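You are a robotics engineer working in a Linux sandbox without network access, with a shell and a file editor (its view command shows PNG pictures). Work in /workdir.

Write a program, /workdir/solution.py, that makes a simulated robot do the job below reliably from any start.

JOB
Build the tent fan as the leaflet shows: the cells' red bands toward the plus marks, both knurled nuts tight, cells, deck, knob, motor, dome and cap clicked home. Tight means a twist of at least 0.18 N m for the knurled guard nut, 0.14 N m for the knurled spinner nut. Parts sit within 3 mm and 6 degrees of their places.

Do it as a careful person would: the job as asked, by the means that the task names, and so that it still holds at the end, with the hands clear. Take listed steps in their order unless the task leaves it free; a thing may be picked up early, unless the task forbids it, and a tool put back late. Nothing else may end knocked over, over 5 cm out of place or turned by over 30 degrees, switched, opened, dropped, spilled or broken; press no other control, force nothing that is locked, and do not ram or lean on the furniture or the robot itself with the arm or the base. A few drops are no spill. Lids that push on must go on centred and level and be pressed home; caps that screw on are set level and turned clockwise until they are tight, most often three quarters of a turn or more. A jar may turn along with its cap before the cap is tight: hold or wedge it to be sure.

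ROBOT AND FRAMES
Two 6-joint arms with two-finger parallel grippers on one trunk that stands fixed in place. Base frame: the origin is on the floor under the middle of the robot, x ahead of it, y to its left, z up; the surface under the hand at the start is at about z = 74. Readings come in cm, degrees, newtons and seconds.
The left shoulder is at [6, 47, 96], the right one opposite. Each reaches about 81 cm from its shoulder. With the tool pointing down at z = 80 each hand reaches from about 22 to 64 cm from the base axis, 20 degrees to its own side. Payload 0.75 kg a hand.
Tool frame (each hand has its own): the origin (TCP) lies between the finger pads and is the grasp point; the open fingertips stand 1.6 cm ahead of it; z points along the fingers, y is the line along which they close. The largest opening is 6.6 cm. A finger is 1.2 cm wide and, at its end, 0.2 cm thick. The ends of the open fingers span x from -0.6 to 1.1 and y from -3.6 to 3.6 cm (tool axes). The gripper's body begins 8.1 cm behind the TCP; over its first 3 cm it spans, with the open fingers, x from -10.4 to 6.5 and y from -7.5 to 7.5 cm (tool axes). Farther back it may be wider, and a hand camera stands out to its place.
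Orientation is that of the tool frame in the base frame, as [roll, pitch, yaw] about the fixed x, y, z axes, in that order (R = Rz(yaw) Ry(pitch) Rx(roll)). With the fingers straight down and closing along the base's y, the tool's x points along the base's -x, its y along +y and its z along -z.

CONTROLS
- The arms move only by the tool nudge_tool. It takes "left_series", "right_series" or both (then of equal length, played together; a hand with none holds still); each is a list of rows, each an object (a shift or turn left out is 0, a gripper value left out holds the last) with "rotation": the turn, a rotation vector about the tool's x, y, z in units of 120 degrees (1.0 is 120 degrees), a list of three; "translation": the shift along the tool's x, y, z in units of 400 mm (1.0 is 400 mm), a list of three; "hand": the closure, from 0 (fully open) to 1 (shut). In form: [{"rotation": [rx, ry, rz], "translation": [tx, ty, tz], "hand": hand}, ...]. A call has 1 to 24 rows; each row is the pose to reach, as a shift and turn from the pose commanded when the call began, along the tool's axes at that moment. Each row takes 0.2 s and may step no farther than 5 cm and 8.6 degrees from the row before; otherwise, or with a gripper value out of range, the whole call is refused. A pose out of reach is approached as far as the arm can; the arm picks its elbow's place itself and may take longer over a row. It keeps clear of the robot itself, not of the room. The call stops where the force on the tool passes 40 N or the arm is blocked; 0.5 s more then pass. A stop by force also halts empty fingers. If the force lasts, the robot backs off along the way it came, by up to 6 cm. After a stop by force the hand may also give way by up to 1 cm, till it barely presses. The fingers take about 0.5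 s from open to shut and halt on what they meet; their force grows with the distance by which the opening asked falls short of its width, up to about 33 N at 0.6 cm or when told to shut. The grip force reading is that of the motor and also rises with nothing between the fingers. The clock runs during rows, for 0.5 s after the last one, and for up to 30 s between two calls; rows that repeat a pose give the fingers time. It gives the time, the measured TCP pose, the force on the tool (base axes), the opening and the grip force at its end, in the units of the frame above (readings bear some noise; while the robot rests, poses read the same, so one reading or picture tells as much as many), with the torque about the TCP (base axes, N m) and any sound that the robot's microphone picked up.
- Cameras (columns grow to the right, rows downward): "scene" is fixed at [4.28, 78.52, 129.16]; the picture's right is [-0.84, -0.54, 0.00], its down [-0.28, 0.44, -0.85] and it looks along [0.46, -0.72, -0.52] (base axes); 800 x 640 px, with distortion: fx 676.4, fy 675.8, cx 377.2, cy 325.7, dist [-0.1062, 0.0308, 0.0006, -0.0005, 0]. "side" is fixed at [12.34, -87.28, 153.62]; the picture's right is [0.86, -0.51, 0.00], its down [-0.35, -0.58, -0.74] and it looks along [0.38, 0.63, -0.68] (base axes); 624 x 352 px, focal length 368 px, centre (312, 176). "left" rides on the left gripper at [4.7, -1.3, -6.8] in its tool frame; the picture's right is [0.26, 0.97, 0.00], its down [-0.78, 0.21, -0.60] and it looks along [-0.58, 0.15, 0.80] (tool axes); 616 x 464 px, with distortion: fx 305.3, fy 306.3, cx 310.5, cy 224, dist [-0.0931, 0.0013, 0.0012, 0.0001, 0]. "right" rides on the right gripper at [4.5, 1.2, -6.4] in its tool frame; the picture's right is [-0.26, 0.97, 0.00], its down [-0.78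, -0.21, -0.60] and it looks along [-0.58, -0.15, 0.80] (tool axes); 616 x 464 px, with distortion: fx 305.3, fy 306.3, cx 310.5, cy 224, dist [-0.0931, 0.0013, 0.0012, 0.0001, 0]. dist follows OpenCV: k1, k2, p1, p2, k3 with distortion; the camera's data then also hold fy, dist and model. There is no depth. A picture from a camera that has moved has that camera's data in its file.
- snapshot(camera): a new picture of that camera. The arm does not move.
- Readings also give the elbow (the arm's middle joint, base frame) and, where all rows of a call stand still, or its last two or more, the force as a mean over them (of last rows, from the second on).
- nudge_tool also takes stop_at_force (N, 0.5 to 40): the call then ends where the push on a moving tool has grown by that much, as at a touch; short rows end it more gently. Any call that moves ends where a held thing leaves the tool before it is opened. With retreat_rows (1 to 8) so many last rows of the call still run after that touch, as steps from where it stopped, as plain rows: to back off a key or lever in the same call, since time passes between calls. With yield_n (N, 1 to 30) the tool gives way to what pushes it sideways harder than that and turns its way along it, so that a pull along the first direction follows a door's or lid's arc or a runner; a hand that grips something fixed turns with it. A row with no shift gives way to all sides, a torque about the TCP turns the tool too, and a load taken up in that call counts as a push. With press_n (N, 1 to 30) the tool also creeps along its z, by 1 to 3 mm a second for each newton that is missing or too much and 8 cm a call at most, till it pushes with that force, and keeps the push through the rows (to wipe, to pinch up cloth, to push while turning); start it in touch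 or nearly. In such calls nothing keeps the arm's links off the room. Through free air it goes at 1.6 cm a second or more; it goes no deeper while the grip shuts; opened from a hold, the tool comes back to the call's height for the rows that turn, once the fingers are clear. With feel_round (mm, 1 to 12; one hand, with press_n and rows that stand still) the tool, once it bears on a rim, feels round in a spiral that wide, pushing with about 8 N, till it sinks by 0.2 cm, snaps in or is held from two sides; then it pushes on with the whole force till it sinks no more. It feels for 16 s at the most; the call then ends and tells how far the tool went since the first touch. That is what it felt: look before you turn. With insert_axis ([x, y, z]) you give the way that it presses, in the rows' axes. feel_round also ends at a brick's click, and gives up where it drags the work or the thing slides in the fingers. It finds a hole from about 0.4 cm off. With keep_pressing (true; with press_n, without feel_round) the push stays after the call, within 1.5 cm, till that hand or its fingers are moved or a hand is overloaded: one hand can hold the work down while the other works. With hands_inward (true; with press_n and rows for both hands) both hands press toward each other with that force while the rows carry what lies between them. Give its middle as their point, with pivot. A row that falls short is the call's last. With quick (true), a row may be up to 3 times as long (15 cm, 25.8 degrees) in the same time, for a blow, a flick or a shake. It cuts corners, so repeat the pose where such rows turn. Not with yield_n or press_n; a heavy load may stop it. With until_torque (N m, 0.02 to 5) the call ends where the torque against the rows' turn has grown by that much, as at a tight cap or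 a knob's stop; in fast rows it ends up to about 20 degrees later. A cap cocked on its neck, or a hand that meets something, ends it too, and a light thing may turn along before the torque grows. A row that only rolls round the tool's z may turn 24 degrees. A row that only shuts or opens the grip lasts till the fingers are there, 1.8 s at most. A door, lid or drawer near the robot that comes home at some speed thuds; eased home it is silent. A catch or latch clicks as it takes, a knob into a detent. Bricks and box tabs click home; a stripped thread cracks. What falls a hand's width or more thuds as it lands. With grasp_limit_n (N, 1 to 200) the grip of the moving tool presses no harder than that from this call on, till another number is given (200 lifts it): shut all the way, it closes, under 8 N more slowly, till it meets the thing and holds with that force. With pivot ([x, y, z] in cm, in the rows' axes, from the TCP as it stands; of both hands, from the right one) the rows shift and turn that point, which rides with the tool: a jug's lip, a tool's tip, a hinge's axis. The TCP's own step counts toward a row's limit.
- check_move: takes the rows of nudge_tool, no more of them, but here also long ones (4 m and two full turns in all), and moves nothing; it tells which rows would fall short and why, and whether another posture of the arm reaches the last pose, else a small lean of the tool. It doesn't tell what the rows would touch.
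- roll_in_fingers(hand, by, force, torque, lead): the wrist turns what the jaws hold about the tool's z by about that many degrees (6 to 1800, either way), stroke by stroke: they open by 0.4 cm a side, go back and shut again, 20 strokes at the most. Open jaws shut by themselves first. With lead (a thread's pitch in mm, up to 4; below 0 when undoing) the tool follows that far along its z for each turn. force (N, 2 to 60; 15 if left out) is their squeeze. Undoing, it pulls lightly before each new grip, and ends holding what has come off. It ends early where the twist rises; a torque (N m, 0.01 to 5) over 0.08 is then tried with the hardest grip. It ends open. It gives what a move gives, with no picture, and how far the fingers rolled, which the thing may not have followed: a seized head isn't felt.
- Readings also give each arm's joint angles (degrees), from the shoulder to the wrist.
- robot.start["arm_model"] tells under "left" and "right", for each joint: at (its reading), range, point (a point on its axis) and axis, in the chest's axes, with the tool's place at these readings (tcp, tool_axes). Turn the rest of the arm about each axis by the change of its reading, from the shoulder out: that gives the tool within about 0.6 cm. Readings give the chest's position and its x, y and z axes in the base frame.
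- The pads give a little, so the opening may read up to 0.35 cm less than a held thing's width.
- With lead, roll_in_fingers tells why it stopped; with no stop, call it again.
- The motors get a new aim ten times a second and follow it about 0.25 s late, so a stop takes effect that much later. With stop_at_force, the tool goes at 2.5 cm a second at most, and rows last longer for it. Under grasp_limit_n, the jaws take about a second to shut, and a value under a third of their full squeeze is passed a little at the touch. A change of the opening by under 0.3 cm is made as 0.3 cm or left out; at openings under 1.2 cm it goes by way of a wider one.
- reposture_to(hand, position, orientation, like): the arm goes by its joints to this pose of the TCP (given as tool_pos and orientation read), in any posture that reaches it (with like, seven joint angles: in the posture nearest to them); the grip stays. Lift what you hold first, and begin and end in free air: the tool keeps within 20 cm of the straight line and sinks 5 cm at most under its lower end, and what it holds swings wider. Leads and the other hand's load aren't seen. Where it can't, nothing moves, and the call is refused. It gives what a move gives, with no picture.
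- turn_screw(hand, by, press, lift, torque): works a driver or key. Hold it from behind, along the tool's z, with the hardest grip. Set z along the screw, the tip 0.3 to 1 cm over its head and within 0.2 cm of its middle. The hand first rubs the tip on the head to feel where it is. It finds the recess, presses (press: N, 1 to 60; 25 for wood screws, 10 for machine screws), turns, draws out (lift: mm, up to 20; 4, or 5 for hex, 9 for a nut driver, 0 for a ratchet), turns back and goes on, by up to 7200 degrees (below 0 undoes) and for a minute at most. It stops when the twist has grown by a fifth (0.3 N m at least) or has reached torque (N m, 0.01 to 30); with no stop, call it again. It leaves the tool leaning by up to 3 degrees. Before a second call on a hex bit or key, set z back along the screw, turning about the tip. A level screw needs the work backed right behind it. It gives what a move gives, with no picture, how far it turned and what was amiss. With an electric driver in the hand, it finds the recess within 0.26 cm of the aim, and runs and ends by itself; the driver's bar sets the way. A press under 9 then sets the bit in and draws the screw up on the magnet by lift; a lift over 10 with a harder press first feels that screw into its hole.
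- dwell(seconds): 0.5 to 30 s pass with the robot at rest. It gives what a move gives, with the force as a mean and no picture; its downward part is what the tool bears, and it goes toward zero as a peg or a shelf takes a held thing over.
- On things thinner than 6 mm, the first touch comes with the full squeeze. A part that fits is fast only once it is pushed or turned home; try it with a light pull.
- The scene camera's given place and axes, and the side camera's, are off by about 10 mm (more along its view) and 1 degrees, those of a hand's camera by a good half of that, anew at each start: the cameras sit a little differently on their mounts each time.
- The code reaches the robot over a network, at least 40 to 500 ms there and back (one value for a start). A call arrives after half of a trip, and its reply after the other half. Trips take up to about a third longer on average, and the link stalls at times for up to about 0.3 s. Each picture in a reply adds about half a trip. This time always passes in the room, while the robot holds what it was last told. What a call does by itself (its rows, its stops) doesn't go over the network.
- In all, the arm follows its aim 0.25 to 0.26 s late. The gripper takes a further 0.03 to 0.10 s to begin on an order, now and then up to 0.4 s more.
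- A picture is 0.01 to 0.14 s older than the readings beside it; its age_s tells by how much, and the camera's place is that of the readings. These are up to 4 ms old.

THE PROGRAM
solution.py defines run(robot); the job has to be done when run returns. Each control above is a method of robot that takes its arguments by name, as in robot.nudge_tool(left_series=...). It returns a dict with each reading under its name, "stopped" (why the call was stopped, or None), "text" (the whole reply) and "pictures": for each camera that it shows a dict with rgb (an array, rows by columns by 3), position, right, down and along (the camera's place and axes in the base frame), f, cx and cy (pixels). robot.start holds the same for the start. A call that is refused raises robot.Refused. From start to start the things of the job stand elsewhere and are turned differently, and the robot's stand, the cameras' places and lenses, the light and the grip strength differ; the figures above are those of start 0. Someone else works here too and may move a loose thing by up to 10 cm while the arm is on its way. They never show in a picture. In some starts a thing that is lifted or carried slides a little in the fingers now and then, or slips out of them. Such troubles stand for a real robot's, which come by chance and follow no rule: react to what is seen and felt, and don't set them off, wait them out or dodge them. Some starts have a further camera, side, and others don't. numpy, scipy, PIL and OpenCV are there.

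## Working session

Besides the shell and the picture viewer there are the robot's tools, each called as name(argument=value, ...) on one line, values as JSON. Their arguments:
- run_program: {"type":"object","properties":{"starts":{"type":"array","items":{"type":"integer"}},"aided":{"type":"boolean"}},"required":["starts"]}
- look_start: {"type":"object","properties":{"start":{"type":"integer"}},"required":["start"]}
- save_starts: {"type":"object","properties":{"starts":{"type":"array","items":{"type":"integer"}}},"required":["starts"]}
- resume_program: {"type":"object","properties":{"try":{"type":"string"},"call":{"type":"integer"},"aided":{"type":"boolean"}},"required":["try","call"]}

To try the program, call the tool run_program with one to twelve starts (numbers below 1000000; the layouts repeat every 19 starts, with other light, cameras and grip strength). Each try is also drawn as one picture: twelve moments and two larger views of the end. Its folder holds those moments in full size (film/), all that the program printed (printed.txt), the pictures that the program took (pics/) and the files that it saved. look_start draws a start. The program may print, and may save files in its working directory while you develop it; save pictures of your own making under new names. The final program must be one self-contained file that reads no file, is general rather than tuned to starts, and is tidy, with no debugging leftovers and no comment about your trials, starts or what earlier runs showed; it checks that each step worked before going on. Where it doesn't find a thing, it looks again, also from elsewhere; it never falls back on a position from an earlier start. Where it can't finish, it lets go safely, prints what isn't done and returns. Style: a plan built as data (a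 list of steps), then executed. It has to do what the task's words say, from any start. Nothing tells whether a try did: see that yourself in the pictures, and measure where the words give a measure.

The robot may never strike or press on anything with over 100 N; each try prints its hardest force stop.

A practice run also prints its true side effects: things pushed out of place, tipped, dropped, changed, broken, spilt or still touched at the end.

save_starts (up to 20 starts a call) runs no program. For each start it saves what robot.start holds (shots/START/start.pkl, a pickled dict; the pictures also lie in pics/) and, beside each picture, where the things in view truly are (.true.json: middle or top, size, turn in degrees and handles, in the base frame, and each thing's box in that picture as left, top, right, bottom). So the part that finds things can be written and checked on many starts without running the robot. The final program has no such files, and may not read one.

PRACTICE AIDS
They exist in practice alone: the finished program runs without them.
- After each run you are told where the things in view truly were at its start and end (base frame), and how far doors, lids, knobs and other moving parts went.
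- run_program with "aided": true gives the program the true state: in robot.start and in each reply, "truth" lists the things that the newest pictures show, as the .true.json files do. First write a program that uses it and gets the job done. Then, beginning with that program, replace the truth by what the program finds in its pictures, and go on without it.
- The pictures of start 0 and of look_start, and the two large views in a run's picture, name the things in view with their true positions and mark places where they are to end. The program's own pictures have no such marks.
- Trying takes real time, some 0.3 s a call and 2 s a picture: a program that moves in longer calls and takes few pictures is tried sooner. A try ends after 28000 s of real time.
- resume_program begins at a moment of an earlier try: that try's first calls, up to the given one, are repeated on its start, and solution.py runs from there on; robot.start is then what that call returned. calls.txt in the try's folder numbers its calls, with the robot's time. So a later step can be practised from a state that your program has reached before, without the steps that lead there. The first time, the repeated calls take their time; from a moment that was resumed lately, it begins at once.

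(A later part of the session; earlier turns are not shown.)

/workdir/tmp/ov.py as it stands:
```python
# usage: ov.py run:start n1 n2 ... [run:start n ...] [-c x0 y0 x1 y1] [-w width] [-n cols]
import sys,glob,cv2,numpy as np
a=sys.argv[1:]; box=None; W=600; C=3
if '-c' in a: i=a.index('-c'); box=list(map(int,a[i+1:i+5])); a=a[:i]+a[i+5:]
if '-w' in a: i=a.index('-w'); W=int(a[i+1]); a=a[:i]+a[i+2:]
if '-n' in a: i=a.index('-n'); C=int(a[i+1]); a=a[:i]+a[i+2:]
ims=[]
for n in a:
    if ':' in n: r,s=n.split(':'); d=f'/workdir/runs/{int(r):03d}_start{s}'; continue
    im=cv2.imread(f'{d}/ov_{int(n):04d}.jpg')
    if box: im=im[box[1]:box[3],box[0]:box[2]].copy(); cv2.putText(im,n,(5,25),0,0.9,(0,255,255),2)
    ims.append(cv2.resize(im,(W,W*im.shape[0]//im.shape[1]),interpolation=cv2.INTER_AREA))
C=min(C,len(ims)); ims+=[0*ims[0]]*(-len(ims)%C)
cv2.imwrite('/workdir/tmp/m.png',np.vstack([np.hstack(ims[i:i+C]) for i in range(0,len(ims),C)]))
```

```bash
cd /workdir && cat src/i_sight.py src/c_parts.py; cat tmp/lq.sh tmp/lg.sh
```

```text
# ---------------------------------------------------------------- following the parts in pictures

POOR_FIT = 0.3
GOOD_FIT = 0.5
SURE_FIT = 0.7
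NUDGED = spread_of((0.3, 0.3, 0.01), (0.05, 0.05, 3.0))
SLID = spread_of(0.2, 3.0)
ROUGHLY = spread_of((0.3, 0.3, 0.5), (1.5, 1.5, 5.0))
ANYWHERE = spread_of((3.0, 3.0, 0.02), (0.05, 0.05, 10.0))
# The turn about its own axis after which a part looks the same, and the ways that it can rest on the table.
PERIOD = dict(base=360, board=360, deck=360, motor=90, propeller=72, bowl=18, dome=18)
MOTOR_LYING = pose((-2.0, 0, 1.63)) @ turn(Y, 90)
RESTS = dict(cell=[pose(0.9 * Z) @ turn(X, -90)],
             motor=[MOTOR_LYING, pose(X) @ turn(Y, 15.5) @ pose(-X) @ MOTOR_LYING, pose()])


def lying(frame):
    return abs(frame[2, 2]) < 0.5


class Part(Body):
    """A part that lies on the table (no parent), is in a hand, or sits in the base."""

    def __init__(self, kind):
        super().__init__(np.eye(4), None, SHAPES[kind])
        self.kind, self.period, self.rests = kind, PERIOD.get(kind, 5), RESTS.get(kind, [pose()])
        self.known, self.placed, self.seat, self.quality = False, False, None, 0.0

    def carrier(self):
        """The part that this one moves with."""
        return self.parent if isinstance(self.parent, Part) else self

    def middle(self):
        return carry(self.world(), self.shape.middle)

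    def twins(self, frame):
        return [frame @ turn(Z, yaw) for yaw in range(0, 360, self.period)]

    def twin_of(self, frame):
        """Of the poses that look like this one, the nearest to the part's own."""
        return max(self.twins(frame), key=lambda twin: np.trace(self.world()[:3, :3].T @ twin[:3, :3]))

    def rest_on_table(self, belief, frame, spread):
        """Takes the part to rest on the table, in the way that is most like this pose."""
        rest = min(self.rests, key=lambda rest: abs(rest[2, 2] - frame[2, 2]))
        axes = aligning(frame[:3, 2], about_z(yaw_of(frame[:3, 2]) - yaw_of(rest[:3, 2])) @ rest[:3, 2]) @ frame[:3, :3]
        place = carry(frame, self.shape.middle) - axes @ self.shape.middle
        belief.reset(self, pose((*place[:2], TABLE + rest[2, 3]), axes), None, spread)
        if lying(rest):
            belief.spread[self.slot, self.slot] += spread_of(0.03, (1.0, 1.0, 8.0))
        self.known, self.seat = True, None


def evidence(fit, spread):
    """Log likelihood of a fit, for a body known within this spread."""
    mixing = np.eye(6) + fit.stiffness @ spread
    return 0.5 * (fit.pull @ spread @ np.linalg.solve(mixing, fit.pull) - np.linalg.slogdet(mixing)[1])


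class View:
    """One picture of a hand's camera; the fingers and the known parts in it correct the belief."""

    def __init__(self, hand, parts):
        self.hand, self.belief, self.parts = hand, hand.belief, parts
        self.picture, self.q, self.fits = hand.snapshot(), hand.q, {}
        self.track(hand.fingers)
        for part in sorted(parts, key=lambda part: (part is not hand.load, -part.shape.radius)):
            if part.known and self.in_field(part):
                self.track(part)

    def in_field(self, part):
        middle = carry(inv(self.hand.camera.world()), part.middle())
        return middle[2] > 3 and norm(middle) < 55 and angle(middle, Z) < 60 and self.picture.inside(
            self.picture.project(middle), -0.5 * part.shape.radius * self.picture.focal[0] / middle[2])

    def others(self, body):
        back = inv(self.hand.camera.world())
        bodies = [self.hand.fingers] + [part for part in self.parts if part.known]
        return [(other.shape, back @ other.world()) for other in bodies if other is not body]

    def fit(self, shape, frame, spread, others):
        return fit_edges(self.picture, others, shape, frame, spread, self.hand.camera.world()[2, :3])

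    def track(self, body, leeway=1.0, found=None):
        """Fits a body where it is expected or was found; if it seems to have been moved, its old place is given up."""
        frame, slopes = self.belief.relative(body, self.hand.camera)
        still = moved = slopes @ self.belief.spread @ slopes.T + MODEL_NOISE
        if body is not self.hand.fingers:
            carrier = body.carrier()
            shift = self.belief.in_own_axes(carrier, leeway ** 2 * (SLID if carrier.parent else NUDGED))
            moved = still + slopes[:, carrier.slot] @ shift @ slopes[:, carrier.slot].T
        start, spread = (frame, moved) if found is None else (found, spread_of(0.15, 1.5))
        fit = self.fit(body.shape, start, spread, self.others(body))
        vague = body is not self.hand.fingers and np.trace(spread[:3, :3]) > 1.0
        if vague and (fit.share < SURE_FIT or fit.count < 40):
            fit = fit._replace(share=0.0)
        self.fits[body] = fit
        if fit.share > GOOD_FIT:
            fit = fit._replace(pull=fit.pull + fit.stiffness @ pose_step(inv(frame) @ start))
            if evidence(fit, moved) > evidence(fit, still) + 6:
                self.belief.spread[carrier.slot, carrier.slot] += shift
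            self.belief.fuse(slopes, MODEL_NOISE, fit.stiffness, fit.pull)
        return fit.share > GOOD_FIT

    def shows(self, part, share=GOOD_FIT):
        return part in self.fits and self.fits[part].share > share

    def edges_of(self, part):
        """How many points on the edges of a part and of those fitted to it should show, and how many do."""
        fits = [self.fits[other] for other in self.parts if other.carrier() is part and other in self.fits]
        return sum(fit.count for fit in fits), sum(fit.count * fit.share for fit in fits)

    def has(self, part, share=GOOD_FIT):
        expected, found = self.edges_of(part)
        return found > share * expected

    def edges_after(self, part, shift):
        """How many points on a part's edges would show past the fingers and their load after a shift of the hand."""
        camera = self.hand.camera.world()
        bodies = [(part.shape, inv(camera) @ shifted(part.world(), -shift))]
        bodies += [(body.shape, inv(camera) @ body.world()) for body in (self.hand.fingers, self.hand.load)]
        return Outline(self.picture, bodies, 0, camera[2, :3], 0).count

    def plug_share(self, motor, yaw):
        """The share of the edges of the motor's square plug that show if it is turned by so much more."""
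        camera = self.hand.camera.world()
        frame = inv(camera) @ motor.world() @ turn(Z, yaw)
        outline = Outline(self.picture, [(motor.shape, frame), *self.others(motor)], 0, camera[2, :3], 3, spacing=2.0)
        on_plug = np.isclose(np.abs(outline.points[:, :2]).max(1), PLUG) & (outline.points[:, 2] < 1.01)
        return outline.pull(frame, 1.0)[1][on_plug].sum() / (on_plug.sum() + 10)

    def search(self, kinds):
        """Looks all over the picture for loose parts of these kinds, the large ones first."""
        camera = self.hand.camera.world()
        fingers = [(self.hand.fingers.shape, inv(camera) @ self.hand.local)]
        ground = Ground(self.picture, camera, fingers)
        for kind in sorted(kinds, key=lambda kind: -SHAPES[kind].radius):
            loose = [part for part in self.parts if part.kind == kind and part.parent is None]
            taken = [part for part in self.parts
                     if part.parent is None and part.kind != kind and self.shows(part, SURE_FIT)]
            for quality, seen in self.finds(ground, loose, fingers) if loose else ():
                frame = self.hand.camera.world() @ seen
                middle = carry(frame, SHAPES[kind].middle)
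                if loose and all(norm((middle - part.middle())[:2]) > max(0.7 * part.shape.radius, 1.6) for part in taken):
                    part = min(loose, key=lambda part: self.doubt(part, frame))
                    if self.doubt(part, frame) < 14 or quality > part.quality and not self.shows(part, SURE_FIT):
                        self.adopt(part, frame)
                        part.quality = quality
                        taken.append(loose.pop(loose.index(part)))

    def marker(self, part):
        """The base is told by the topmost of the wide parts that cover it."""
        covers = [other for other in self.parts if other.parent is part and other.kind in ("deck", "bowl", "dome")]
        return covers[-1] if covers else part

    def finds(self, ground, loose, fingers):
        """The quality and the pose in the camera's frame of each good fit of a kind of part, the best first."""
        part, marker, found = loose[0], self.marker(loose[0]), []
        members = {other: inv(part.world()) @ other.world() for other in self.parts if part in (other, other.parent)}
        for rest in part.rests:
            pattern = pattern_of([(member.shape, rest @ place) for member, place in members.items()])
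            span = 360 if lying(rest) else part.period
            for frame, score in ground.candidates(pattern, np.arange(0, span, np.clip(span / 6, 5, 12)), 3 + len(loose)):
                seen = {member: ground.back @ frame @ rest @ place for member, place in members.items()}
                turning = adjoint(pose(axes=(frame @ rest @ members[marker])[:3, :3].T))
                fit = self.fit(marker.shape, seen.pop(marker), turning @ ROUGHLY @ turning.T,
                               fingers + [(member.shape, place) for member, place in seen.items()])
                if fit.share > SURE_FIT and fit.count >= 12:
                    found.append((fit.share + score, fit.frame @ inv(members[marker])))
        return sorted(found, key=lambda find: -find[0])

    def doubt(self, part, frame):
        """How unlikely it is that a find is this part."""
        if not part.known:
            return 9.0
        distance = norm((carry(frame, part.shape.middle) - part.middle())[:2])
        if distance > 2 and self.shows(part, SURE_FIT):
            return math.inf
        crossing = angle(frame[:3, 2], part.world()[:3, 2])
        return distance + min(crossing, 180 - crossing, 20) / 4

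    def adopt(self, part, frame):
        marker, frame = self.marker(part), part.twin_of(frame)
        distance, degrees = gap(part.world(), frame)
        if not part.known or degrees > 11:
            part.rest_on_table(self.belief, frame, ANYWHERE)
        elif distance < 1.0 and self.shows(marker, SURE_FIT):
            return
        self.track(marker, 20.0, inv(self.hand.camera.world()) @ frame @ inv(part.world()) @ marker.world())

    def ground(self):
        """The table as this picture shows it, by what is known now."""
        camera = self.hand.tool_at(self.q) @ self.hand.camera.local
        bodies = [(part.shape, inv(camera) @ part.world()) for part in self.parts if part.known]
        return Ground(self.picture, camera, bodies + [(self.hand.fingers.shape, inv(self.hand.camera.local))])


# ---------------------------------------------------------------- the parts
# Each part's frame has its origin in the middle of its underside, z up as it sits in the fan.

CELL_BAYS = (-4.2, -1.4, 1.4, 4.2)
PLUG = 1.29
PEGS = ((-2.0, -4.3), (2.4, -4.3))


def base_shape():
    rim = [(6.345 + 0.155 * math.cos(a), 2.845 + 0.155 * math.sin(a)) for a in np.radians(range(0, 181, 45))]
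    shape = Shape().square([(6.5, 0.45), *rim, (6.19, 0.5)], "green", corner=0.25)
    for ys, mark in (((5.33, 6.08), "red"), ((-2.07, -1.58), "black")):
        shape.box((-5.55, 5.55), ys, (0.5, 1.8), "green")
        for x in CELL_BAYS:
            shape.box((x - 0.645, x + 0.645), ys, (1.8, 1.81), mark)
    for x in (0.0, 4.6):
        shape.box((x - 0.15, x + 0.15), (-5.4, -3.2), (0.5, 1.15), "green")
    for peg in PEGS:
        shape.lathe([(0.335, 0.5), (0.335, 1.15)], "green", at=peg, sides=12)
    return shape


def cell_shape():
    profile = [(0.75, -3.25), (0.9, -3.1), (0.9, 1.65), (0.9, 2.65), (0.9, 3.1), (0.75, 3.25)]
    return Shape().lathe(profile, ["blue", "blue", "red", "blue", "blue"], sides=24)


def board_shape():
    shape = Shape().box((-4, 4), (-1.3, 1.3), (0, 0.16), "board")
    shape.box((-1.8, -0.25), (-0.67, 0.67), (0.16, 1.03), "black")
    shape.box((2.42, 3.58), (-0.58, 0.58), (0.16, 0.82), "steel")
    return shape.lathe([(0.28, 0.82), (0.28, 3.2)], "steel", at=(3, 0), sides=12)


def deck_shape():
    shape = Shape().square([(6.07, 0), (6.07, 0.5), (6.5, 0.5), (6.5, 0.8)], "black")
    shape.lathe([(2.4, 0.8), (2.4, 1.8)], "black")
    shape.lathe([(0.55, 0.8), (0.55, 0.81)], "hole", at=(4.2, -4.3), sides=16)
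    return shape.box((-1.356, 1.356), (-1.356, 1.356), (1.8, 1.81), "finger")


def motor_shape():
    profile = [(1.63, 1), (1.63, 3), (1.1, 3), (1.1, 4.4), (0.8, 4.7), (0.6, 4.7), (0.6, 4.95), (0.3, 4.95),
               (0.3, 8.1), (0.17, 8.3)]
    shape = Shape().square([(PLUG, 0), (PLUG, 1)], "black")
    return shape.lathe(profile, ["steel"] * 2 + ["black"] * 3 + ["steel"] * 4, sides=24)


def ring(outer, inner, low, high, paint, shape=None, sides=32, bevel=0.0):
    bore = [(inner + bevel, high), (inner, high - bevel), (inner, low + bevel), (inner + bevel, low)]
    profile = [(outer, low), (outer, high)] + (bore if bevel else bore[1:3])
    return (shape or Shape()).lathe(profile, paint, closed=True, sides=sides)


def bowl_rims():
    return ring(3.13, 1.17, 0, 0.26, "cream", ring(7.55, 7.24, 1.17, 3.8, "cream", sides=64))


def propeller_hub():
    return ring(1.51, 0.33, 0, 2.44, "orange")


def propeller_shape():
    shape = propeller_hub()
    stations = ((1.5, -24, 24), (3.05, -21, 31), (4.83, -15.7, 35.4), (6.02, -8.6, 35.2), (6.71, 3.8, 26.6))
    for yaw in range(0, 360, 72):
        shape.loft([np.array([carry(turn(Z, yaw + side), (r, 0, z))
                              for side, z in ((low, 0.33), (high, 1.33), (high, 1.36), (low, 0.36))])
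                    for r, low, high in stations], "orange")
    return shape


def dome_shape():
    profile = [(7.9, 0), (7.9, 0.97), (7.2, 0.97), (7.2, 0.6), (7.6, 0.6), (7.6, 0)]
    shape = Shape().lathe(profile, "green", closed=True, sides=64)
    shape.lathe([(2.4, 3.0), (2.4, 4.2), (1.58, 4.2), (1.58, 3.5)], "green")
    return shape.spokes([(2.4, 3.12), (6.38, 2.54), (7.42, 0.97)], 0.133, "green")


SHAPES = {name: shape.done() for name, shape in dict(
    base=base_shape(), deck=deck_shape(), dome=dome_shape(), propeller=propeller_shape(),
    cell=cell_shape(), board=board_shape(), motor=motor_shape(),
    bowl=bowl_rims().spokes([(3.1, 0.12), (6.43, 0.37), (7.27, 1.17)], 0.15, "cream"),
    sleeve=ring(2.92, 2.39, 0, 2.87, "white", bevel=0.1),
    cap=Shape().lathe([(1.5, 0), (1.5, 0.65), (2.1, 0.65), (2.1, 1.24), (0.8, 1.4)], "cream"),
    nut=ring(2.09, 1.12, 0, 1.17, "black", bevel=0.05),
    spinner=Shape().lathe([(1.295, 0), (1.295, 1.17), (0.8, 1.5), (0.3, 1.6)], "grey"),
    knob=Shape().lathe([(1.1, 0), (1.1, 1.27), (0.95, 1.4)], "orange")).items()}
# What stays the same of the fitted parts however far they have turned along with a nut.
SPUN = {name: shape.done() for name, shape in dict(
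    base=Shape().lathe([(9.2, 0), (9.2, 3.3)], "table", tracked=False),
    deck=Shape().lathe([(7.3, 0.7), (7.3, 0.8)], "black", tracked=False),
    board=Shape().lathe([(1, 0), (1, 0.1)], "black", tracked=False),
    knob=Shape().lathe([(1, 0), (1, 0.1)], "black", tracked=False),
    bowl=bowl_rims(), propeller=propeller_hub().lathe([(6.7, 0.33), (6.7, 1.0)], "orange", tracked=False)).items()}


def finger_shape(width):
    """The two fingers in the tool's frame; only their straight front halves are tracked."""
    front = [[(1.91, 0.62, -3.7), (1.9, 2.49, -3.7), (-2.0, 2.39, -3.7), (-2.01, 0.52, -3.7)],
             [(0.872, 0, 1.536), (0.842, 0.19, 1.566), (-0.137, 0.19, 1.527), (-0.137, 0, 1.527)]]
    back = [[(ahead, inner, z), (ahead, outer, z), (behind, outer, z), (behind, inner - 0.13, z)]
            for ahead, behind, inner, outer, z in (
                (1.8, -3.2, 1.0, 3.2, -8), (1.85, -2.6, 0.92, 2.9, -5.95), (2.5, -2.5, 0.9, 2.8, -5.55),
                (2.8, -2.35, 0.85, 2.6, -5.0), (2.55, -2.15, 0.78, 2.4, -4.45), (2.0, -1.9, 0.68, 2.2, -3.7))]
    shape = Shape()
    for sign in (1, -1):
        for loops in (front, back):
            shape.loft([((np.array(loop) + Y * width / 2) * (1, sign, 1))[::sign] for loop in loops],
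                       "finger", tracked=loops is front)
    return shape.done()
#!/bin/bash
/workdir/tmp/lg.sh $1 $2 $3 $4 ${5:-130} | grep -v -E "shut|land|descend|roll (2|4|-300) " | sed -E 's/fin:[0-9.]+\/[0-9]+ //' | grep -v -E "see . *$"
#!/bin/bash
# usage: lg.sh run start from to [width]
awk -v a=$3 -v b=$4 '$1>=a && $1<=b' /workdir/runs/$(printf %03d $1)_start$2/log.txt | sed -E 's/ [a-z]+:0.00\/0//g; s/; the commanded pose.*//; s/nudge_tool //; s/ +/ /g' | grep -v " push " | cut -c1-${5:-150}
```

```bash
cd /workdir && cat tmp/devrun.py; for s in 47 50 52; do echo == $s; grep -n -E "TROUBLE|Trouble|STEP|: " runs/049_start$s/printed.txt | head -30; done
```

```text
# ---- dev wrapper: logging, overlays, checkpoints
import traceback, builtins
ROBOT=None; TROUBLES=[]; T0=time.time()
def log(*a):
    with open('log.txt','a') as f: builtins.print(f'{ROBOT.n:4d}',*a,file=f)
_read=Hand.read
def read(h,reply):
    _read(h,reply)
    if ROBOT and hasattr(h,'aim'):
        with open('detail.txt','a') as f: builtins.print(ROBOT.n,'%.1f'%reply['t'],h.side[0],'tips',carry(h.local,TIPS),'q',h.q,'F',reply[h.side+'_ft_force'],'T',reply[h.side+'_ft_torque'],'w',h.width,file=f)
Hand.read=read
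np.set_printoptions(linewidth=300)
def small_overlay(v,n):
    pic=v.picture; im=cv2.resize((255*(pic.rgb[:,:,::-1]/255)**0.7).astype(np.uint8),None,fx=2,fy=2,interpolation=cv2.INTER_CUBIC); back=inv(v.hand.camera.world())
    for b in [v.hand.fingers]+[p for p in v.parts if p.known]:
        fr=back@b.world(); s=b.shape; sh=s.facing(fr); a,c,one,other=s.edges.T; e=(sh[one]!=sh[other])|(sh[one]&s.sharp); P=carry(fr,s.points)
        if P[:,2].min()<1 or angle(P.mean(0),Z)>65: continue
        px=((pic.project(P)+0.5)*32-8).astype(int); f=v.fits.get(b); col=(255,200,0) if f is None else (0,255,0) if f.share>GOOD_FIT else (0,0,255)
        for i,j in zip(a[e],c[e]):
            m=1+int(norm(px[i]-px[j])/16/14)
            for q in pic.project(P[i]+np.arange(m)[:,None]/m*(P[j]-P[i])): cv2.circle(im,tuple(((q+0.5)*32-8).astype(int)),14,col,-1,cv2.LINE_AA,4)
    cv2.putText(im,str(n),(5,25),0,0.9,(0,255,255),2); cv2.imwrite(f'ov_{n:04d}.jpg',im,[cv2.IMWRITE_JPEG_QUALITY,80])
def truth_errors(v):
    out=[]
    for t in (ROBOT.last.get('truth') or []):
        k=NAMES.get(t['name']); c=[p for p in v.parts if p.kind==k and p.known and p in v.fits]
        if not c: continue
        d=min((p.middle()-t['centre'] for p in c),key=norm)
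        if norm(d)>1.3 and (k!='cell' or norm(d)<3): out.append(f'{k}!{norm(d):.1f}')
    return ' '.join(out)
_look=Bench.look
def look(s,hand,kinds=()):
    v=_look(s,hand,kinds); small_overlay(v,ROBOT.n); back=inv(hand.camera.world())
    with open('views.pkl','ab') as f: pickle.dump(dict(n=ROBOT.n,side=hand.side,told=v.picture.told,tone=v.picture.table_tone,cam=hand.camera.world(),width=hand.width,tool=back@hand.local,parts=[(p.kind,back@p.world(),v.fits[p].share if p in v.fits else None,'held' if p is hand.load else 'seat' if p.seat else '') for p in v.parts if p.known]),f)
    log('   see',hand.side[0],' '.join(f"{getattr(b,'kind','fin')[:4]}{'*' if b is hand.load else ''}:{f.share:.2f}/{f.count}" for b,f in v.fits.items() if b is hand.load or b is hand.fingers or b.seat or b.kind in('base',*kinds) or f.count>10 and f.share<0.6),truth_errors(v)); return v
Bench.look=look
def traced(name,tell,owner=None):
    f=getattr(owner,name) if owner else globals()[name]
    def g(*a,**k):
        r=f(*a,**k); log(' ',name,tell(r,*a,**k)); return r
    setattr(owner,name,g) if owner else globals().__setitem__(name,g)
def before(name,tell):
    f=globals()[name]
    def g(*a,**k): log(name,tell(*a,**k)); return f(*a,**k)
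    globals()[name]=g
before('pick',lambda b,h,p,t:f'{p.kind} {h.side} at {p.middle()} tilt {angle(t[:3,2],-Z):.0f} q {h.joints_for(t).round()}')
before('put',lambda b,h,f:f'{h.load.kind} at {f[:3,3]} w {h.width}')
before('locate',lambda b,p:p.kind)
before('recover',lambda b:'')
before('peek',lambda b,v:'')
before('press_on',lambda b,p:p.kind)
traced('choose_site',lambda r,b:f'{b.builder.side} {b.site}')
traced('survey',lambda r,b:'; '.join(f'{p.kind} {p.middle()[:2].round(1)}' for p in b.parts))
def state(r,s,*a): return f'{r} off {s.offset()} tilt {angle((inv(s.bench.base.world())@s.part.world())[:3,2],s.frame[:3,2]):.1f} F {s.hand.force} w {s.hand.width} open {s.bench.open_catches()}'
for n_ in ('hover','line_up','sink','press'): traced(n_,state,Fitting)
traced('push',lambda r,h,t,f=0:f'{f} z {h.local[2,3]:.2f} lag {h.local[2,3]-t[2,3]:.2f} F {h.force} {r or ""}',Hand)
traced('roll',lambda r,h,d,*a,**k:f'{d} q6 {h.q[5]:.0f} T {h.twist} F {h.force} w {h.width} {r or ""}',Hand)
traced('descend',lambda r,h,d:f'{d:.2f} z {h.local[2,3]:.2f} F {h.force}',Hand)
traced('land',lambda r,h,t:f'short {h.local[2,3]-t[2,3]:.2f} F {h.force}',Hand)
_ps=View.plug_share; PS=[]
def plug_share(v,m,y):
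    PS.append(_ps(v,m,y))
    if y==42: log('  plug',np.argmax(PS[-30:])*3-45,''.join(str(int(10*x)) for x in PS[-30:]))
    return PS[-1]
View.plug_share=plug_share
traced('shut',lambda r,h,f:f'{f} w {h.width}',Hand)
traced('come_over',lambda r,b,z,roll,pt=TIPS:f'{carry(inv(b.base.world())@b.builder.local,pt)-z} q6 {b.builder.q[5]:.0f}')
_settle=settle
def settle(b,p): log('  settle',p.kind,(p.local-home_of(b,p))[:3,3],'tilt %.1f'%angle(p.local[:3,2],home_of(b,p)[:3,2])); _settle(b,p)
_attempt=attempt
def attempt(name,action):
    def act():
        try: action()
        except Trouble as t:
            log('TROUBLE',name,t); TROUBLES.append(name)
            if len(TROUBLES)>9: print('too many troubles'); raise SystemExit
            raise
        except Exception: log('BUG',traceback.format_exc()); print('BUG',traceback.format_exc()[-300:]); raise SystemExit
    return _attempt(name,act)
_carry_out=carry_out
def carry_out(bench,step):
    i=next(k for k,s in enumerate(PLAN) if s is step); open(f'state_{ROBOT.n:04d}_{i}.bin','wb').write(dumps((bench,i))); log('=====',i,step.name,'%.0f s'%(time.time()-T0))
    return _carry_out(bench,step)
def run(robot):
    global ROBOT
    ROBOT=robot=Counted(robot,N0); bench,i=loads(base64.b64decode(STATE),robot) if STATE else (Bench(robot),0)
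    for p in bench.parts:
        if p.seat: p.seat=next(s.arguments[0] for s in PLAN if s.arguments and s.arguments[0].kind==p.kind and np.allclose(s.arguments[0].frame,p.seat.frame))
    try: execute(bench,PLAN[i:STOP])
    except SystemExit: pass
    log('real %.0f s'%(time.time()-T0))
== 47
1:fit cell 4: the cell does not sit in its place
2:fit cell 4: the base does not show
3:fit cell 4: the cell does not get within reach
4:recover: the base does not show
5:fit cell 4: found no propeller
6:fit cell 4: found no propeller
7:Not done: fit cell 4; fit cell 2; fit cell 3; fit the speed board; fit the deck; fit the knob; fit the motor; fit the sleeve; fit the guard bowl; fit the guard nut; tighten the guard nut; fit the propeller; fit the spinner nut; tighten the spinner nut; fit the dome; fit the cap; press everything home
== 50
1:bring the base there: the fingers missed the base
2:bring the base there: the fingers missed the base
3:bring the base there: the fingers missed the base
4:bring the base there: the fingers missed the base
5:bring the base there: the fingers missed the base
6:Not done: bring the base there; fit cell 1; fit cell 4; fit cell 2; fit cell 3; fit the speed board; fit the deck; fit the knob; fit the motor; fit the sleeve; fit the guard bowl; fit the guard nut; tighten the guard nut; fit the propeller; fit the spinner nut; tighten the spinner nut; fit the dome; fit the cap; press everything home
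== 52
1:fit the deck: the deck does not sit in its place
2:recover: found no base
3:recover: found no base
4:recover: found no base
5:Not done: fit the deck; fit the knob; fit the motor; fit the sleeve; fit the guard bowl; fit the guard nut; tighten the guard nut; fit the propeller; fit the spinner nut; tighten the spinner nut; fit the dome; fit the cap; press everything home
```

```bash
cd /workdir && cat src/f_belief.py src/e_arm.py src/j_room.py
```

```text
# ---------------------------------------------------------------- what is known, and how well

TABLE = 74.0


def spread_of(shift, degrees):
    """Covariance of a step; each argument is one deviation or three."""
    return np.diag(np.concatenate([np.ones(3) * shift, np.ones(3) * np.radians(degrees)]) ** 2)


class Body:
    """Something with an uncertain pose in its parent's frame."""

    def __init__(self, local, parent=None, shape=None):
        self.local, self.parent, self.shape, self.slot = local, parent, shape, None

    def world(self):
        return self.local if self.parent is None else self.parent.world() @ self.local

    def own_slopes(self):
        return np.eye(6)

    def correct(self, step):
        self.local = self.local @ step_pose(step)


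class Belief:
    """A Kalman filter over the arms' errors, the cameras' mounts and the parts' poses."""

    def __init__(self):
        self.bodies, self.spread = [], np.zeros((0, 0))

    def add(self, body, spread):
        body.slot = slice(len(self.spread), len(self.spread) + len(spread))
        self.bodies.append(body)
        self.spread = np.pad(self.spread, (0, len(spread)))
        self.spread[body.slot, body.slot] = spread
        return body

    def slopes(self, body):
        """The step of a body, in its own axes, for a change of the state."""
        out, below = np.zeros((6, len(self.spread))), np.eye(4)
        while body is not None:
            if body.slot:
                out[:, body.slot] = adjoint(inv(below)) @ body.own_slopes()
            body, below = body.parent, body.local @ below
        return out

    def relative(self, body, other):
        """A body's pose in another's frame, and its slopes."""
        frame = body.world() if other is None else inv(other.world()) @ body.world()
        return frame, self.slopes(body) - adjoint(inv(frame)) @ self.slopes(other)

    def fuse(self, slopes, noise, stiffness, pull):
        """Takes in a measurement of a step, given as the curvature and slope of its misfit."""
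        link = self.spread @ slopes.T
        gain = link @ inv(np.eye(len(pull)) + stiffness @ (slopes @ link + noise))
        self.spread -= gain @ stiffness @ link.T
        self.spread = (self.spread + self.spread.T) / 2
        change = gain @ pull
        for body in self.bodies:
            body.correct(change[body.slot])

    def attach(self, body, parent):
        """From now on the body moves with this parent."""
        local, slopes = self.relative(body, parent)
        mapping = np.eye(len(self.spread))
        mapping[body.slot] = slopes
        self.spread, body.local, body.parent = mapping @ self.spread @ mapping.T, local, parent

    @staticmethod
    def in_own_axes(body, spread):
        turning = adjoint(pose(axes=body.world()[:3, :3].T))
        return turning @ spread @ turning.T

    def loosen(self, body, spread):
        """The body may have moved by so much, along the world's axes."""
        self.spread[body.slot, body.slot] += self.in_own_axes(body, spread)

    def reset(self, body, local, parent, spread):
        body.local, body.parent = local, parent
        self.spread[body.slot], self.spread[:, body.slot] = 0, 0
        self.loosen(body, spread)


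class Arm(Body):
    """The tool where it truly is: the readings with offsets of the joints and the stand, and some slack."""

    SLACK = spread_of(0.05, 0.13)

    def __init__(self, belief, side):
        super().__init__(np.eye(4))
        self.belief, self.side, self.q, self.errors = belief, side, np.zeros(6), np.zeros(18)
        belief.add(self, block_diag(np.diag([0.8, 0.6, 0.5, 2.3, 1.5, 3.0]) ** 2, spread_of(0.3, 0.35), self.SLACK))
        self.camera = belief.add(Body(np.eye(4), self), spread_of((0.5, 0.5, 1.0), 0.6))
        self.fingers = Body(np.eye(4), self)

    def stand(self):
        top = shoulder(self.side)
        return pose(top) @ step_pose(self.errors[6:12]) @ pose(-top)

    def tool_at(self, q):
        return self.stand() @ forward(self.side, q + self.errors[:6]) @ step_pose(self.errors[12:])

    def joints_for(self, tool):
        """The readings at which the tool truly has this pose."""
        return inverse(self.side, inv(step_pose(self.errors[12:]) @ inv(tool) @ self.stand())) - self.errors[:6]

    def own_slopes(self):
        by_stand = adjoint(inv(self.local) @ pose(shoulder(self.side)))
        return np.hstack([jacobian(self.side, self.q + self.errors[:6]), by_stand, np.eye(6)])

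    def correct(self, step):
        self.errors += step
        self.local = self.tool_at(self.q)

    def moved_to(self, told):
        """Takes a new reading; the farther the tool went, the less its old slack tells."""
        distance, degrees = gap(forward(self.side, self.q), told)
        kept, slack = math.exp(-distance / 20 - degrees / 60), slice(self.slot.stop - 6, self.slot.stop)
        self.belief.spread[slack] *= kept
        self.belief.spread[:, slack] *= kept
        self.belief.spread[slack, slack] += (1 - kept ** 2) * self.SLACK
        self.errors[12:] *= kept
        self.q = inverse(self.side, told)
        self.local = self.tool_at(self.q)


Fit = namedtuple("Fit", "frame share count stiffness pull")
MODEL_NOISE = spread_of(0.012, 0.08)


def fit_edges(picture, others, shape, start, spread, up):
    """Moves a shape from a pose in the camera's frame, known within this spread, onto the picture's edges."""
    frame, prior, blur = start, inv(spread), None
    outline = Outline(picture, [(shape, frame), *others], 0, up, 0, spacing=8.0)
    if outline.count >= 3:
        slopes = outline.slopes(frame)
        blur = np.clip(np.sqrt(((slopes @ spread) * slopes).sum(1).mean()), 1.5, 16)
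    while blur:
        outline = Outline(picture, [(shape, frame), *others], 0, up, 2.5 * blur + 1, spacing=3.0 + blur / 3)
        if outline.count < 6:
            break
        for _ in range(3):
            for _ in range(3):
                misfit, weight, _ = outline.pull(frame, blur)
                slopes, weight = outline.slopes(frame), weight / (blur ** 2 * (1 + outline.count / 100))
                stiffness, pull = slopes.T @ (slopes * weight[:, None]), slopes.T @ (weight * misfit)
                gone = pose_step(inv(start) @ frame)
                frame = frame @ step_pose(np.linalg.solve(stiffness + prior, pull - prior @ gone))
            if blur <= 0.8:
                share = np.average(outline.pull(frame, 0.6)[1], weights=outline.clearness)
                return Fit(frame, share, outline.count, stiffness, pull + stiffness @ gone)
            blur = max(0.7 * blur, 0.8)
    return Fit(start, 0.0, 0, None, None)

# ---------------------------------------------------------------- arm kinematics

SIDE = {"left": -1, "right": 1}
UPPER_ARM, FOREARM, HAND, ELBOW_BEND = 30.59, 30.0, 19.97, 11.25
USABLE = np.array([[-169, 169], [-98, 70], [23, 172], [-169, 169], [15, 120], [-169, 169]])
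DOWN = np.diag([-1.0, 1.0, -1.0])


def shoulder(side):
    return np.array([6.0, -47.0 * SIDE[side], 96.0])


def about_z(degrees):
    c, s = math.cos(math.radians(degrees)), math.sin(math.radians(degrees))
    return np.array([[c, -s, 0], [s, c, 0], [0, 0, 1]])


def about_y(degrees):
    c, s = math.cos(math.radians(degrees)), math.sin(math.radians(degrees))
    return np.array([[c, 0, s], [0, 1, 0], [-s, 0, c]])


def chain(side, q):
    """The tool's pose, and a point on each joint's axis with that axis."""
    sign, top = SIDE[side], shoulder(side)
    waist = about_z(sign * q[0])
    elbow = top + waist @ about_y(q[1] + ELBOW_BEND)[:, 2] * UPPER_ARM
    forearm = waist @ about_y(q[1] + q[2]) @ about_z(sign * q[3])
    wrist = elbow + forearm[:, 2] * FOREARM
    tool = np.eye(4)
    tool[:3, :3] = forearm @ about_y(q[4]) @ about_z(sign * q[5])
    tool[:3, 3] = wrist + tool[:3, 2] * HAND
    axes = [sign * Z, waist[:, 1], waist[:, 1], sign * forearm[:, 2], forearm[:, 1], sign * tool[:3, 2]]
    return tool, np.array([top, top, elbow, wrist, wrist, wrist]), np.array(axes)


def forward(side, q):
    return chain(side, q)[0]


def inverse(side, tool):
    """Joint angles for a tool pose, elbow up and wrist bent down; out of reach, the arm is stretched."""
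    sign, wrist = SIDE[side], tool[:3, 3] - tool[:3, 2] * HAND - shoulder(side)
    bend = math.acos(np.clip((wrist @ wrist - UPPER_ARM ** 2 - FOREARM ** 2) / (2 * UPPER_ARM * FOREARM), -1, 1))
    lean = angle(wrist, Z) - yaw_of((UPPER_ARM + FOREARM * math.cos(bend), FOREARM * math.sin(bend)))
    q2, q3 = lean - ELBOW_BEND, math.degrees(bend) + ELBOW_BEND
    rest = (about_z(yaw_of(wrist)) @ about_y(q2 + q3)).T @ tool[:3, :3]
    return np.array([sign * yaw_of(wrist), q2, q3, sign * yaw_of(rest[:, 2]), angle(rest[:, 2], Z),
                     sign * yaw_of((-rest[2, 0], rest[2, 1]))])


def jacobian(side, q):
    """Step of the tool, in its own axes, for a degree of each joint."""
    tool, points, axes = chain(side, q)
    return math.radians(1) * np.hstack([np.cross(axes, tool[:3, 3] - points) @ tool[:3, :3], axes @ tool[:3, :3]]).T



# ---------------------------------------------------------------- room for the hand

FINGER = dict(z=(-8.1, -5.0, -3.7, 1.55), front=(2.0, 2.8, 1.95, 0.9), back=(-3.2, -2.35, -2.0, -0.25),
              inner=(1.0, 0.85, 0.55, 0.0), outer=(3.2, 2.6, 2.45, 0.2))
HAND_BOXES = np.array([[(-7.5, -7.5, -22.0), (6.0, 7.5, -8.1)], [(-10.4, -3.5, -16.0), (0.0, 3.5, -9.8)],
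                       [(2.5, -3.8, -11.0), (6.6, 3.8, -5.8)]])
HAND_CORNERS = np.array([(x, y, z) for box in HAND_BOXES for x in box[:, 0] for y in box[:, 1] for z in box[:, 2]])


def box_distance(points, low, high):
    beyond = np.maximum(low - points, points - high)
    return norm(np.maximum(beyond, 0), axis=1) + np.minimum(beyond.max(1), 0)


def finger_distance(points, width):
    x, side, z = points[:, 0], np.abs(points[:, 1]) - width / 2, points[:, 2]
    front, back, inner, outer = (np.interp(z, FINGER["z"], FINGER[key]) for key in ("front", "back", "inner", "outer"))
    return np.maximum.reduce([x - front, back - x, 0.9 * (side - outer), inner - side, z - TIPS[2]])


def hand_room(tool, width, points):
    """The least distance of the hand from these points and of its body from the table; the body's counts less."""
    local = carry(inv(tool), points)
    local = local[(np.abs(local + 8 * Z) < 18).all(1)]
    body = min([box_distance(local, *box).min(initial=9) for box in HAND_BOXES]
               + [carry(tool, HAND_CORNERS)[:, 2].min() - TABLE])
    return min(finger_distance(local, width).min(initial=9), body - 0.5)


def part_room(shape, frame, points):
    """The least distance of a part's bounding box, or cylinder if it is round, from these points."""
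    local, low, high = carry(inv(frame), points), shape.points.min(0), shape.points.max(0)
    across = norm(shape.points[:, :2], axis=1).max()
    return np.maximum(box_distance(local, low, high), norm(local[:, :2], axis=1) - across).min(initial=9)


def raised(hand, tool, height):
    """Joint angles for the tool so much higher, drawn in toward the shoulder as far as need be."""
    tool = shifted(tool, Z * height)
    inward = unit((shoulder(hand.side) - tool[:3, 3]) * (1, 1, 0))
    for distance in np.arange(0, 25, 0.5):
        q = hand.joints_for(shifted(tool, inward * distance))
        if q[2] > USABLE[2, 0] + 2:
            break
    return q


def laden_room(hand, tool, points):
    """The least distance of a hand and its load from these points and from the table."""
    least = min(hand_room(tool, hand.width, points), carry(tool, TIPS)[2] - TABLE)
    if hand.load:
        shape, frame = hand.load.shape, tool @ hand.load.local
        least = min(least, part_room(shape, frame, points), carry(frame, shape.points)[:, 2].min() - TABLE)
    return least


def clearing(hand, tools, points, needed):
    """Joint angles along these poses, raised to have the room needed, and by how much they fall short of it."""
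    def rise_at(tool, room):
        best = -math.inf, 0
        for rise in (0, 1, 2, 3, 4.5, 6, 8, 10, 12.5, 15, 19, 23):
            spare = min(laden_room(hand, hand.tool_at(raised(hand, tool, rise)), points) - room, 0)
            best = (spare, rise) if spare > best[0] + 0.05 else best
            if best[0] > -0.06:
                break
        return best
    spares, rises = np.transpose([rise_at(tool, room) for tool, room in zip(tools, needed)])
    return [raised(hand, tool, rise) for tool, rise in zip(tools, maximum_filter1d(rises, 5))], -spares.min()


def travel(hand, goal, points, margin=1.5):
    """Goes to these joint angles over all that is in the way; a load is carried slowly, low and straight."""
    pace = 2.0 if hand.load else 4.0
    swung = np.array([hand.tool_at(q) for q in [hand.q, *between(hand.side, hand.q, goal, pace)]])
    low, straight = swung.copy(), swung.copy()
    straight[:, :2, 3] = np.linspace(*swung[[0, -1], :2, 3], len(swung))
    low[:, 2, 3] = straight[:, 2, 3] = swung[[0, -1], 2, 3].min()
    for tools in (straight, low, swung) if hand.load else (swung,):
        needed = np.min([laden_room(hand, end, points) + 0.5 * norm((tools - end)[:, :2, 3], axis=1)
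                         for end in swung[[0, -1]]], 0)
        path, short = clearing(hand, tools, points, np.minimum(needed, margin))
        path = [hand.q, *path, goal]
        if short < margin and all(reachable(q, -3) for q in path[1:]) and np.abs(np.diff(path, axis=0)).max() < 60:
            return hand.follow(path[1:], 3.0 if hand.load else 4.5)
    raise Trouble(f"the {hand.side} arm finds no free way")
```

```bash
cd /workdir && grep -n -E "=====|TROUBLE" runs/049_start47/log.txt; grep -n -E "=====|TROUBLE" runs/049_start50/log.txt;  grep -n -E "=====|TROUBLE" runs/049_start52/log.txt; tmp/lg.sh 49 50 0 120 170
```

```text
1:   0 ===== 0 find the parts 0 s
10:  18 ===== 1 choose where to build 169 s
11:  18 ===== 2 bring the base there 169 s
42:  70 ===== 3 fit cell 1 260 s
79: 125 ===== 4 fit cell 4 349 s
102: 165 TROUBLE fit cell 4 the cell does not sit in its place
136: 221 TROUBLE fit cell 4 the base does not show
274: 465 TROUBLE fit cell 4 the cell does not get within reach
291: 499 TROUBLE recover the base does not show
339: 587 TROUBLE fit cell 4 found no propeller
370: 646 TROUBLE fit cell 4 found no propeller
1:   0 ===== 0 find the parts 0 s
15:  29 ===== 1 choose where to build 174 s
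16:  29 ===== 2 bring the base there 174 s
25:  44 TROUBLE bring the base there the fingers missed the base
35:  64 TROUBLE bring the base there the fingers missed the base
45:  84 TROUBLE bring the base there the fingers missed the base
55: 104 TROUBLE bring the base there the fingers missed the base
65: 124 TROUBLE bring the base there the fingers missed the base
1:   0 ===== 0 find the parts 0 s
10:  18 ===== 1 choose where to build 149 s
11:  18 ===== 2 bring the base there 149 s
60: 102 ===== 3 fit cell 1 287 s
84: 137 ===== 4 fit cell 4 327 s
117: 184 ===== 5 fit cell 2 388 s
140: 223 ===== 6 fit cell 3 442 s
169: 274 ===== 7 fit the speed board 517 s
204: 337 ===== 8 fit the deck 601 s
232: 383 TROUBLE fit the deck the deck does not sit in its place
259: 440 TROUBLE recover found no base
286: 495 TROUBLE recover found no base
313: 550 TROUBLE recover found no base
 0 ===== 0 find the parts 0 s
 3 see l fin:0.74/285 deck:0.94/165 prop:0.85/142 moto:0.83/56 boar:0.89/118 cell:0.87/35 cell:0.90/43 cell:0.88/53 cell:0.86/53 
 5 see l fin:0.75/266 deck:0.93/201 moto:0.81/50 boar:0.71/41 cell:0.88/62 cell:0.91/18 cell:0.89/58 bowl:0.88/193 nut:0.90/46 knob:0.90/11 
 7 see l fin:0.78/264 bowl:0.89/492 moto:0.82/100 cell:0.89/16 cell:0.88/41 slee:0.91/84 
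 9 see l fin:0.77/265 deck:0.91/35 moto:0.84/85 cell:0.90/24 cell:0.91/40 slee:0.91/77 
 12 see r fin:0.79/313 deck:0.00/35 prop:0.86/225 cell:0.86/52 cell:0.89/21 cell:0.88/26 nut:0.90/55 cap:0.87/36 spin:0.90/29 
 14 see r fin:0.75/293 prop:0.90/77 nut:0.90/35 cap:0.93/33 spin:0.91/35 knob:0.91/19 
 16 see r fin:0.87/297 prop:0.85/148 spin:0.92/33 
 18 see r fin:0.87/295 prop:0.88/171 cap:0.91/14 dome:0.88/330 
 21 see l fin:0.67/251 
 23 see l fin:0.72/262 
 25 see l fin:0.78/261 
 27 see l fin:0.72/260 
 29 see l fin:0.70/261 base:0.82/293 
 29 ===== 1 choose where to build 174 s
 29 ===== 2 bring the base there 174 s
 29 locate base
 32 see r fin:0.86/292 base:0.85/455 
 32 pick base left at [41.96 -1.63 75.74] tilt 0 q [ 58. 58. 52. 1. 70. -41.]
 37 see l fin:0.69/197 base:0.85/398 spin:0.23/27 
 39 see l fin:0.75/195 base:0.83/276 spin:0.18/32 
 41 see l fin:0.71/197 base:0.83/234 spin:0.19/34 
 43 land short 0.13 F 3.5
 44 shut 200 w 1.3
 44 TROUBLE bring the base there the fingers missed the base
 44 recover 
 48 locate base
 52 see r fin:0.86/294 base:0.86/448 
 52 pick base left at [41.95 -1.69 75.75] tilt 0 q [ 58. 58. 51. 1. 70. -41.]
 57 see l fin:0.77/198 base:0.83/389 spin:0.31/27 
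 59 see l fin:0.73/198 base:0.82/275 spin:0.18/30 
 61 see l fin:0.72/200 base:0.82/250 spin:0.17/29 
 63 land short 0.18 F 1.8
 64 shut 200 w 1.3
 64 TROUBLE bring the base there the fingers missed the base
 64 recover 
 68 locate base
 72 see r fin:0.87/295 base:0.87/450 
 72 pick base left at [41.91 -1.68 75.75] tilt 0 q [ 58. 58. 51. 1. 70. -41.]
 77 see l fin:0.74/205 base:0.84/381 spin:0.39/24 
 79 see l fin:0.74/201 base:0.83/274 spin:0.18/30 
 81 see l fin:0.74/199 base:0.82/255 spin:0.24/27 
 83 land short -0.05 F 0.8
 84 shut 200 w 1.3
 84 TROUBLE bring the base there the fingers missed the base
 84 recover 
 88 locate base
 92 see r fin:0.87/295 base:0.87/451 
 92 pick base left at [41.62 -1.55 75.75] tilt 0 q [ 58. 57. 53. 1. 69. -42.]
 97 see l fin:0.76/205 base:0.85/381 spin:0.43/31 
 99 see l fin:0.73/202 base:0.84/285 spin:0.31/35 
 101 see l fin:0.73/200 base:0.83/237 spin:0.35/32 
 103 land short 0.17 F 3.0
 104 shut 200 w 1.3
 104 TROUBLE bring the base there the fingers missed the base
 104 recover 
 108 locate base
 112 see r fin:0.86/292 base:0.85/449 
 112 pick base left at [41.61 -1.58 75.75] tilt 0 q [ 58. 57. 53. 2. 69. -42.]
 117 see l fin:0.78/200 base:0.86/372 spin:0.35/30 
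 119 see l fin:0.76/203 base:0.83/291 spin:0.37/34 
```

```bash
cd /workdir && ./py tmp/ov.py 49:50 32 37 41 48 -w 700 -n 2
```

```text
[ WARN:0@0.033] global loadsave.cpp:275 findDecoder imread_('/workdir/runs/049_start50/ov_0048.jpg'): can't open/read file: check file path/integrity
Traceback (most recent call last):
  File "/workdir/tmp/ov.py", line 12, in <module>
    ims.append(cv2.resize(im,(W,W*im.shape[0]//im.shape[1]),interpolation=cv2.INTER_AREA))
                                  ^^^^^^^^
AttributeError: 'NoneType' object has no attribute 'shape'
```

View /workdir/tmp/m.png

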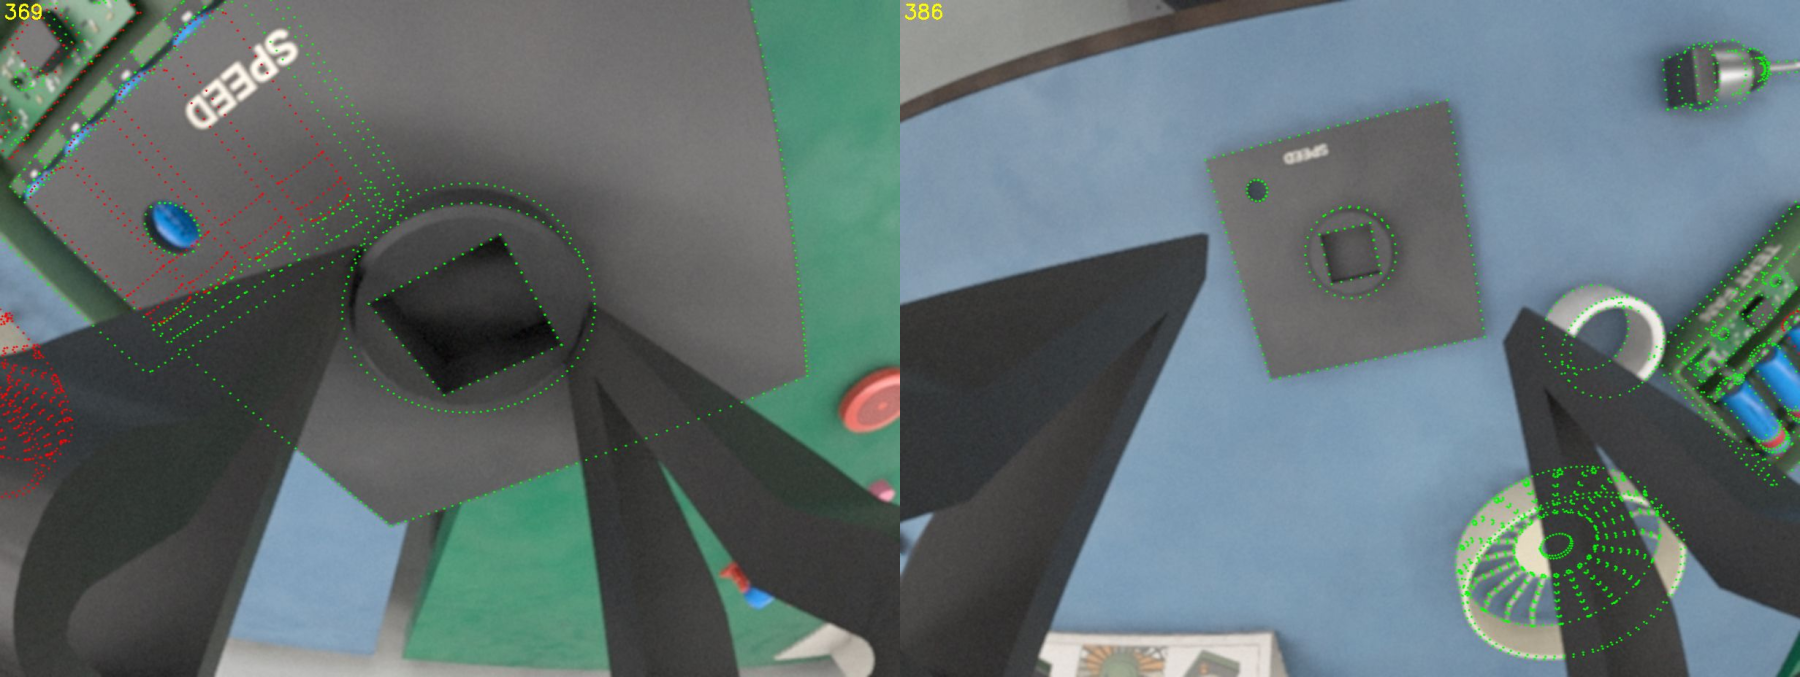

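```bash
cd /workdir && ./py tmp/ov.py 49:50 32 37 41 52 -w 700 -n 2
```

```text
(no output)
```

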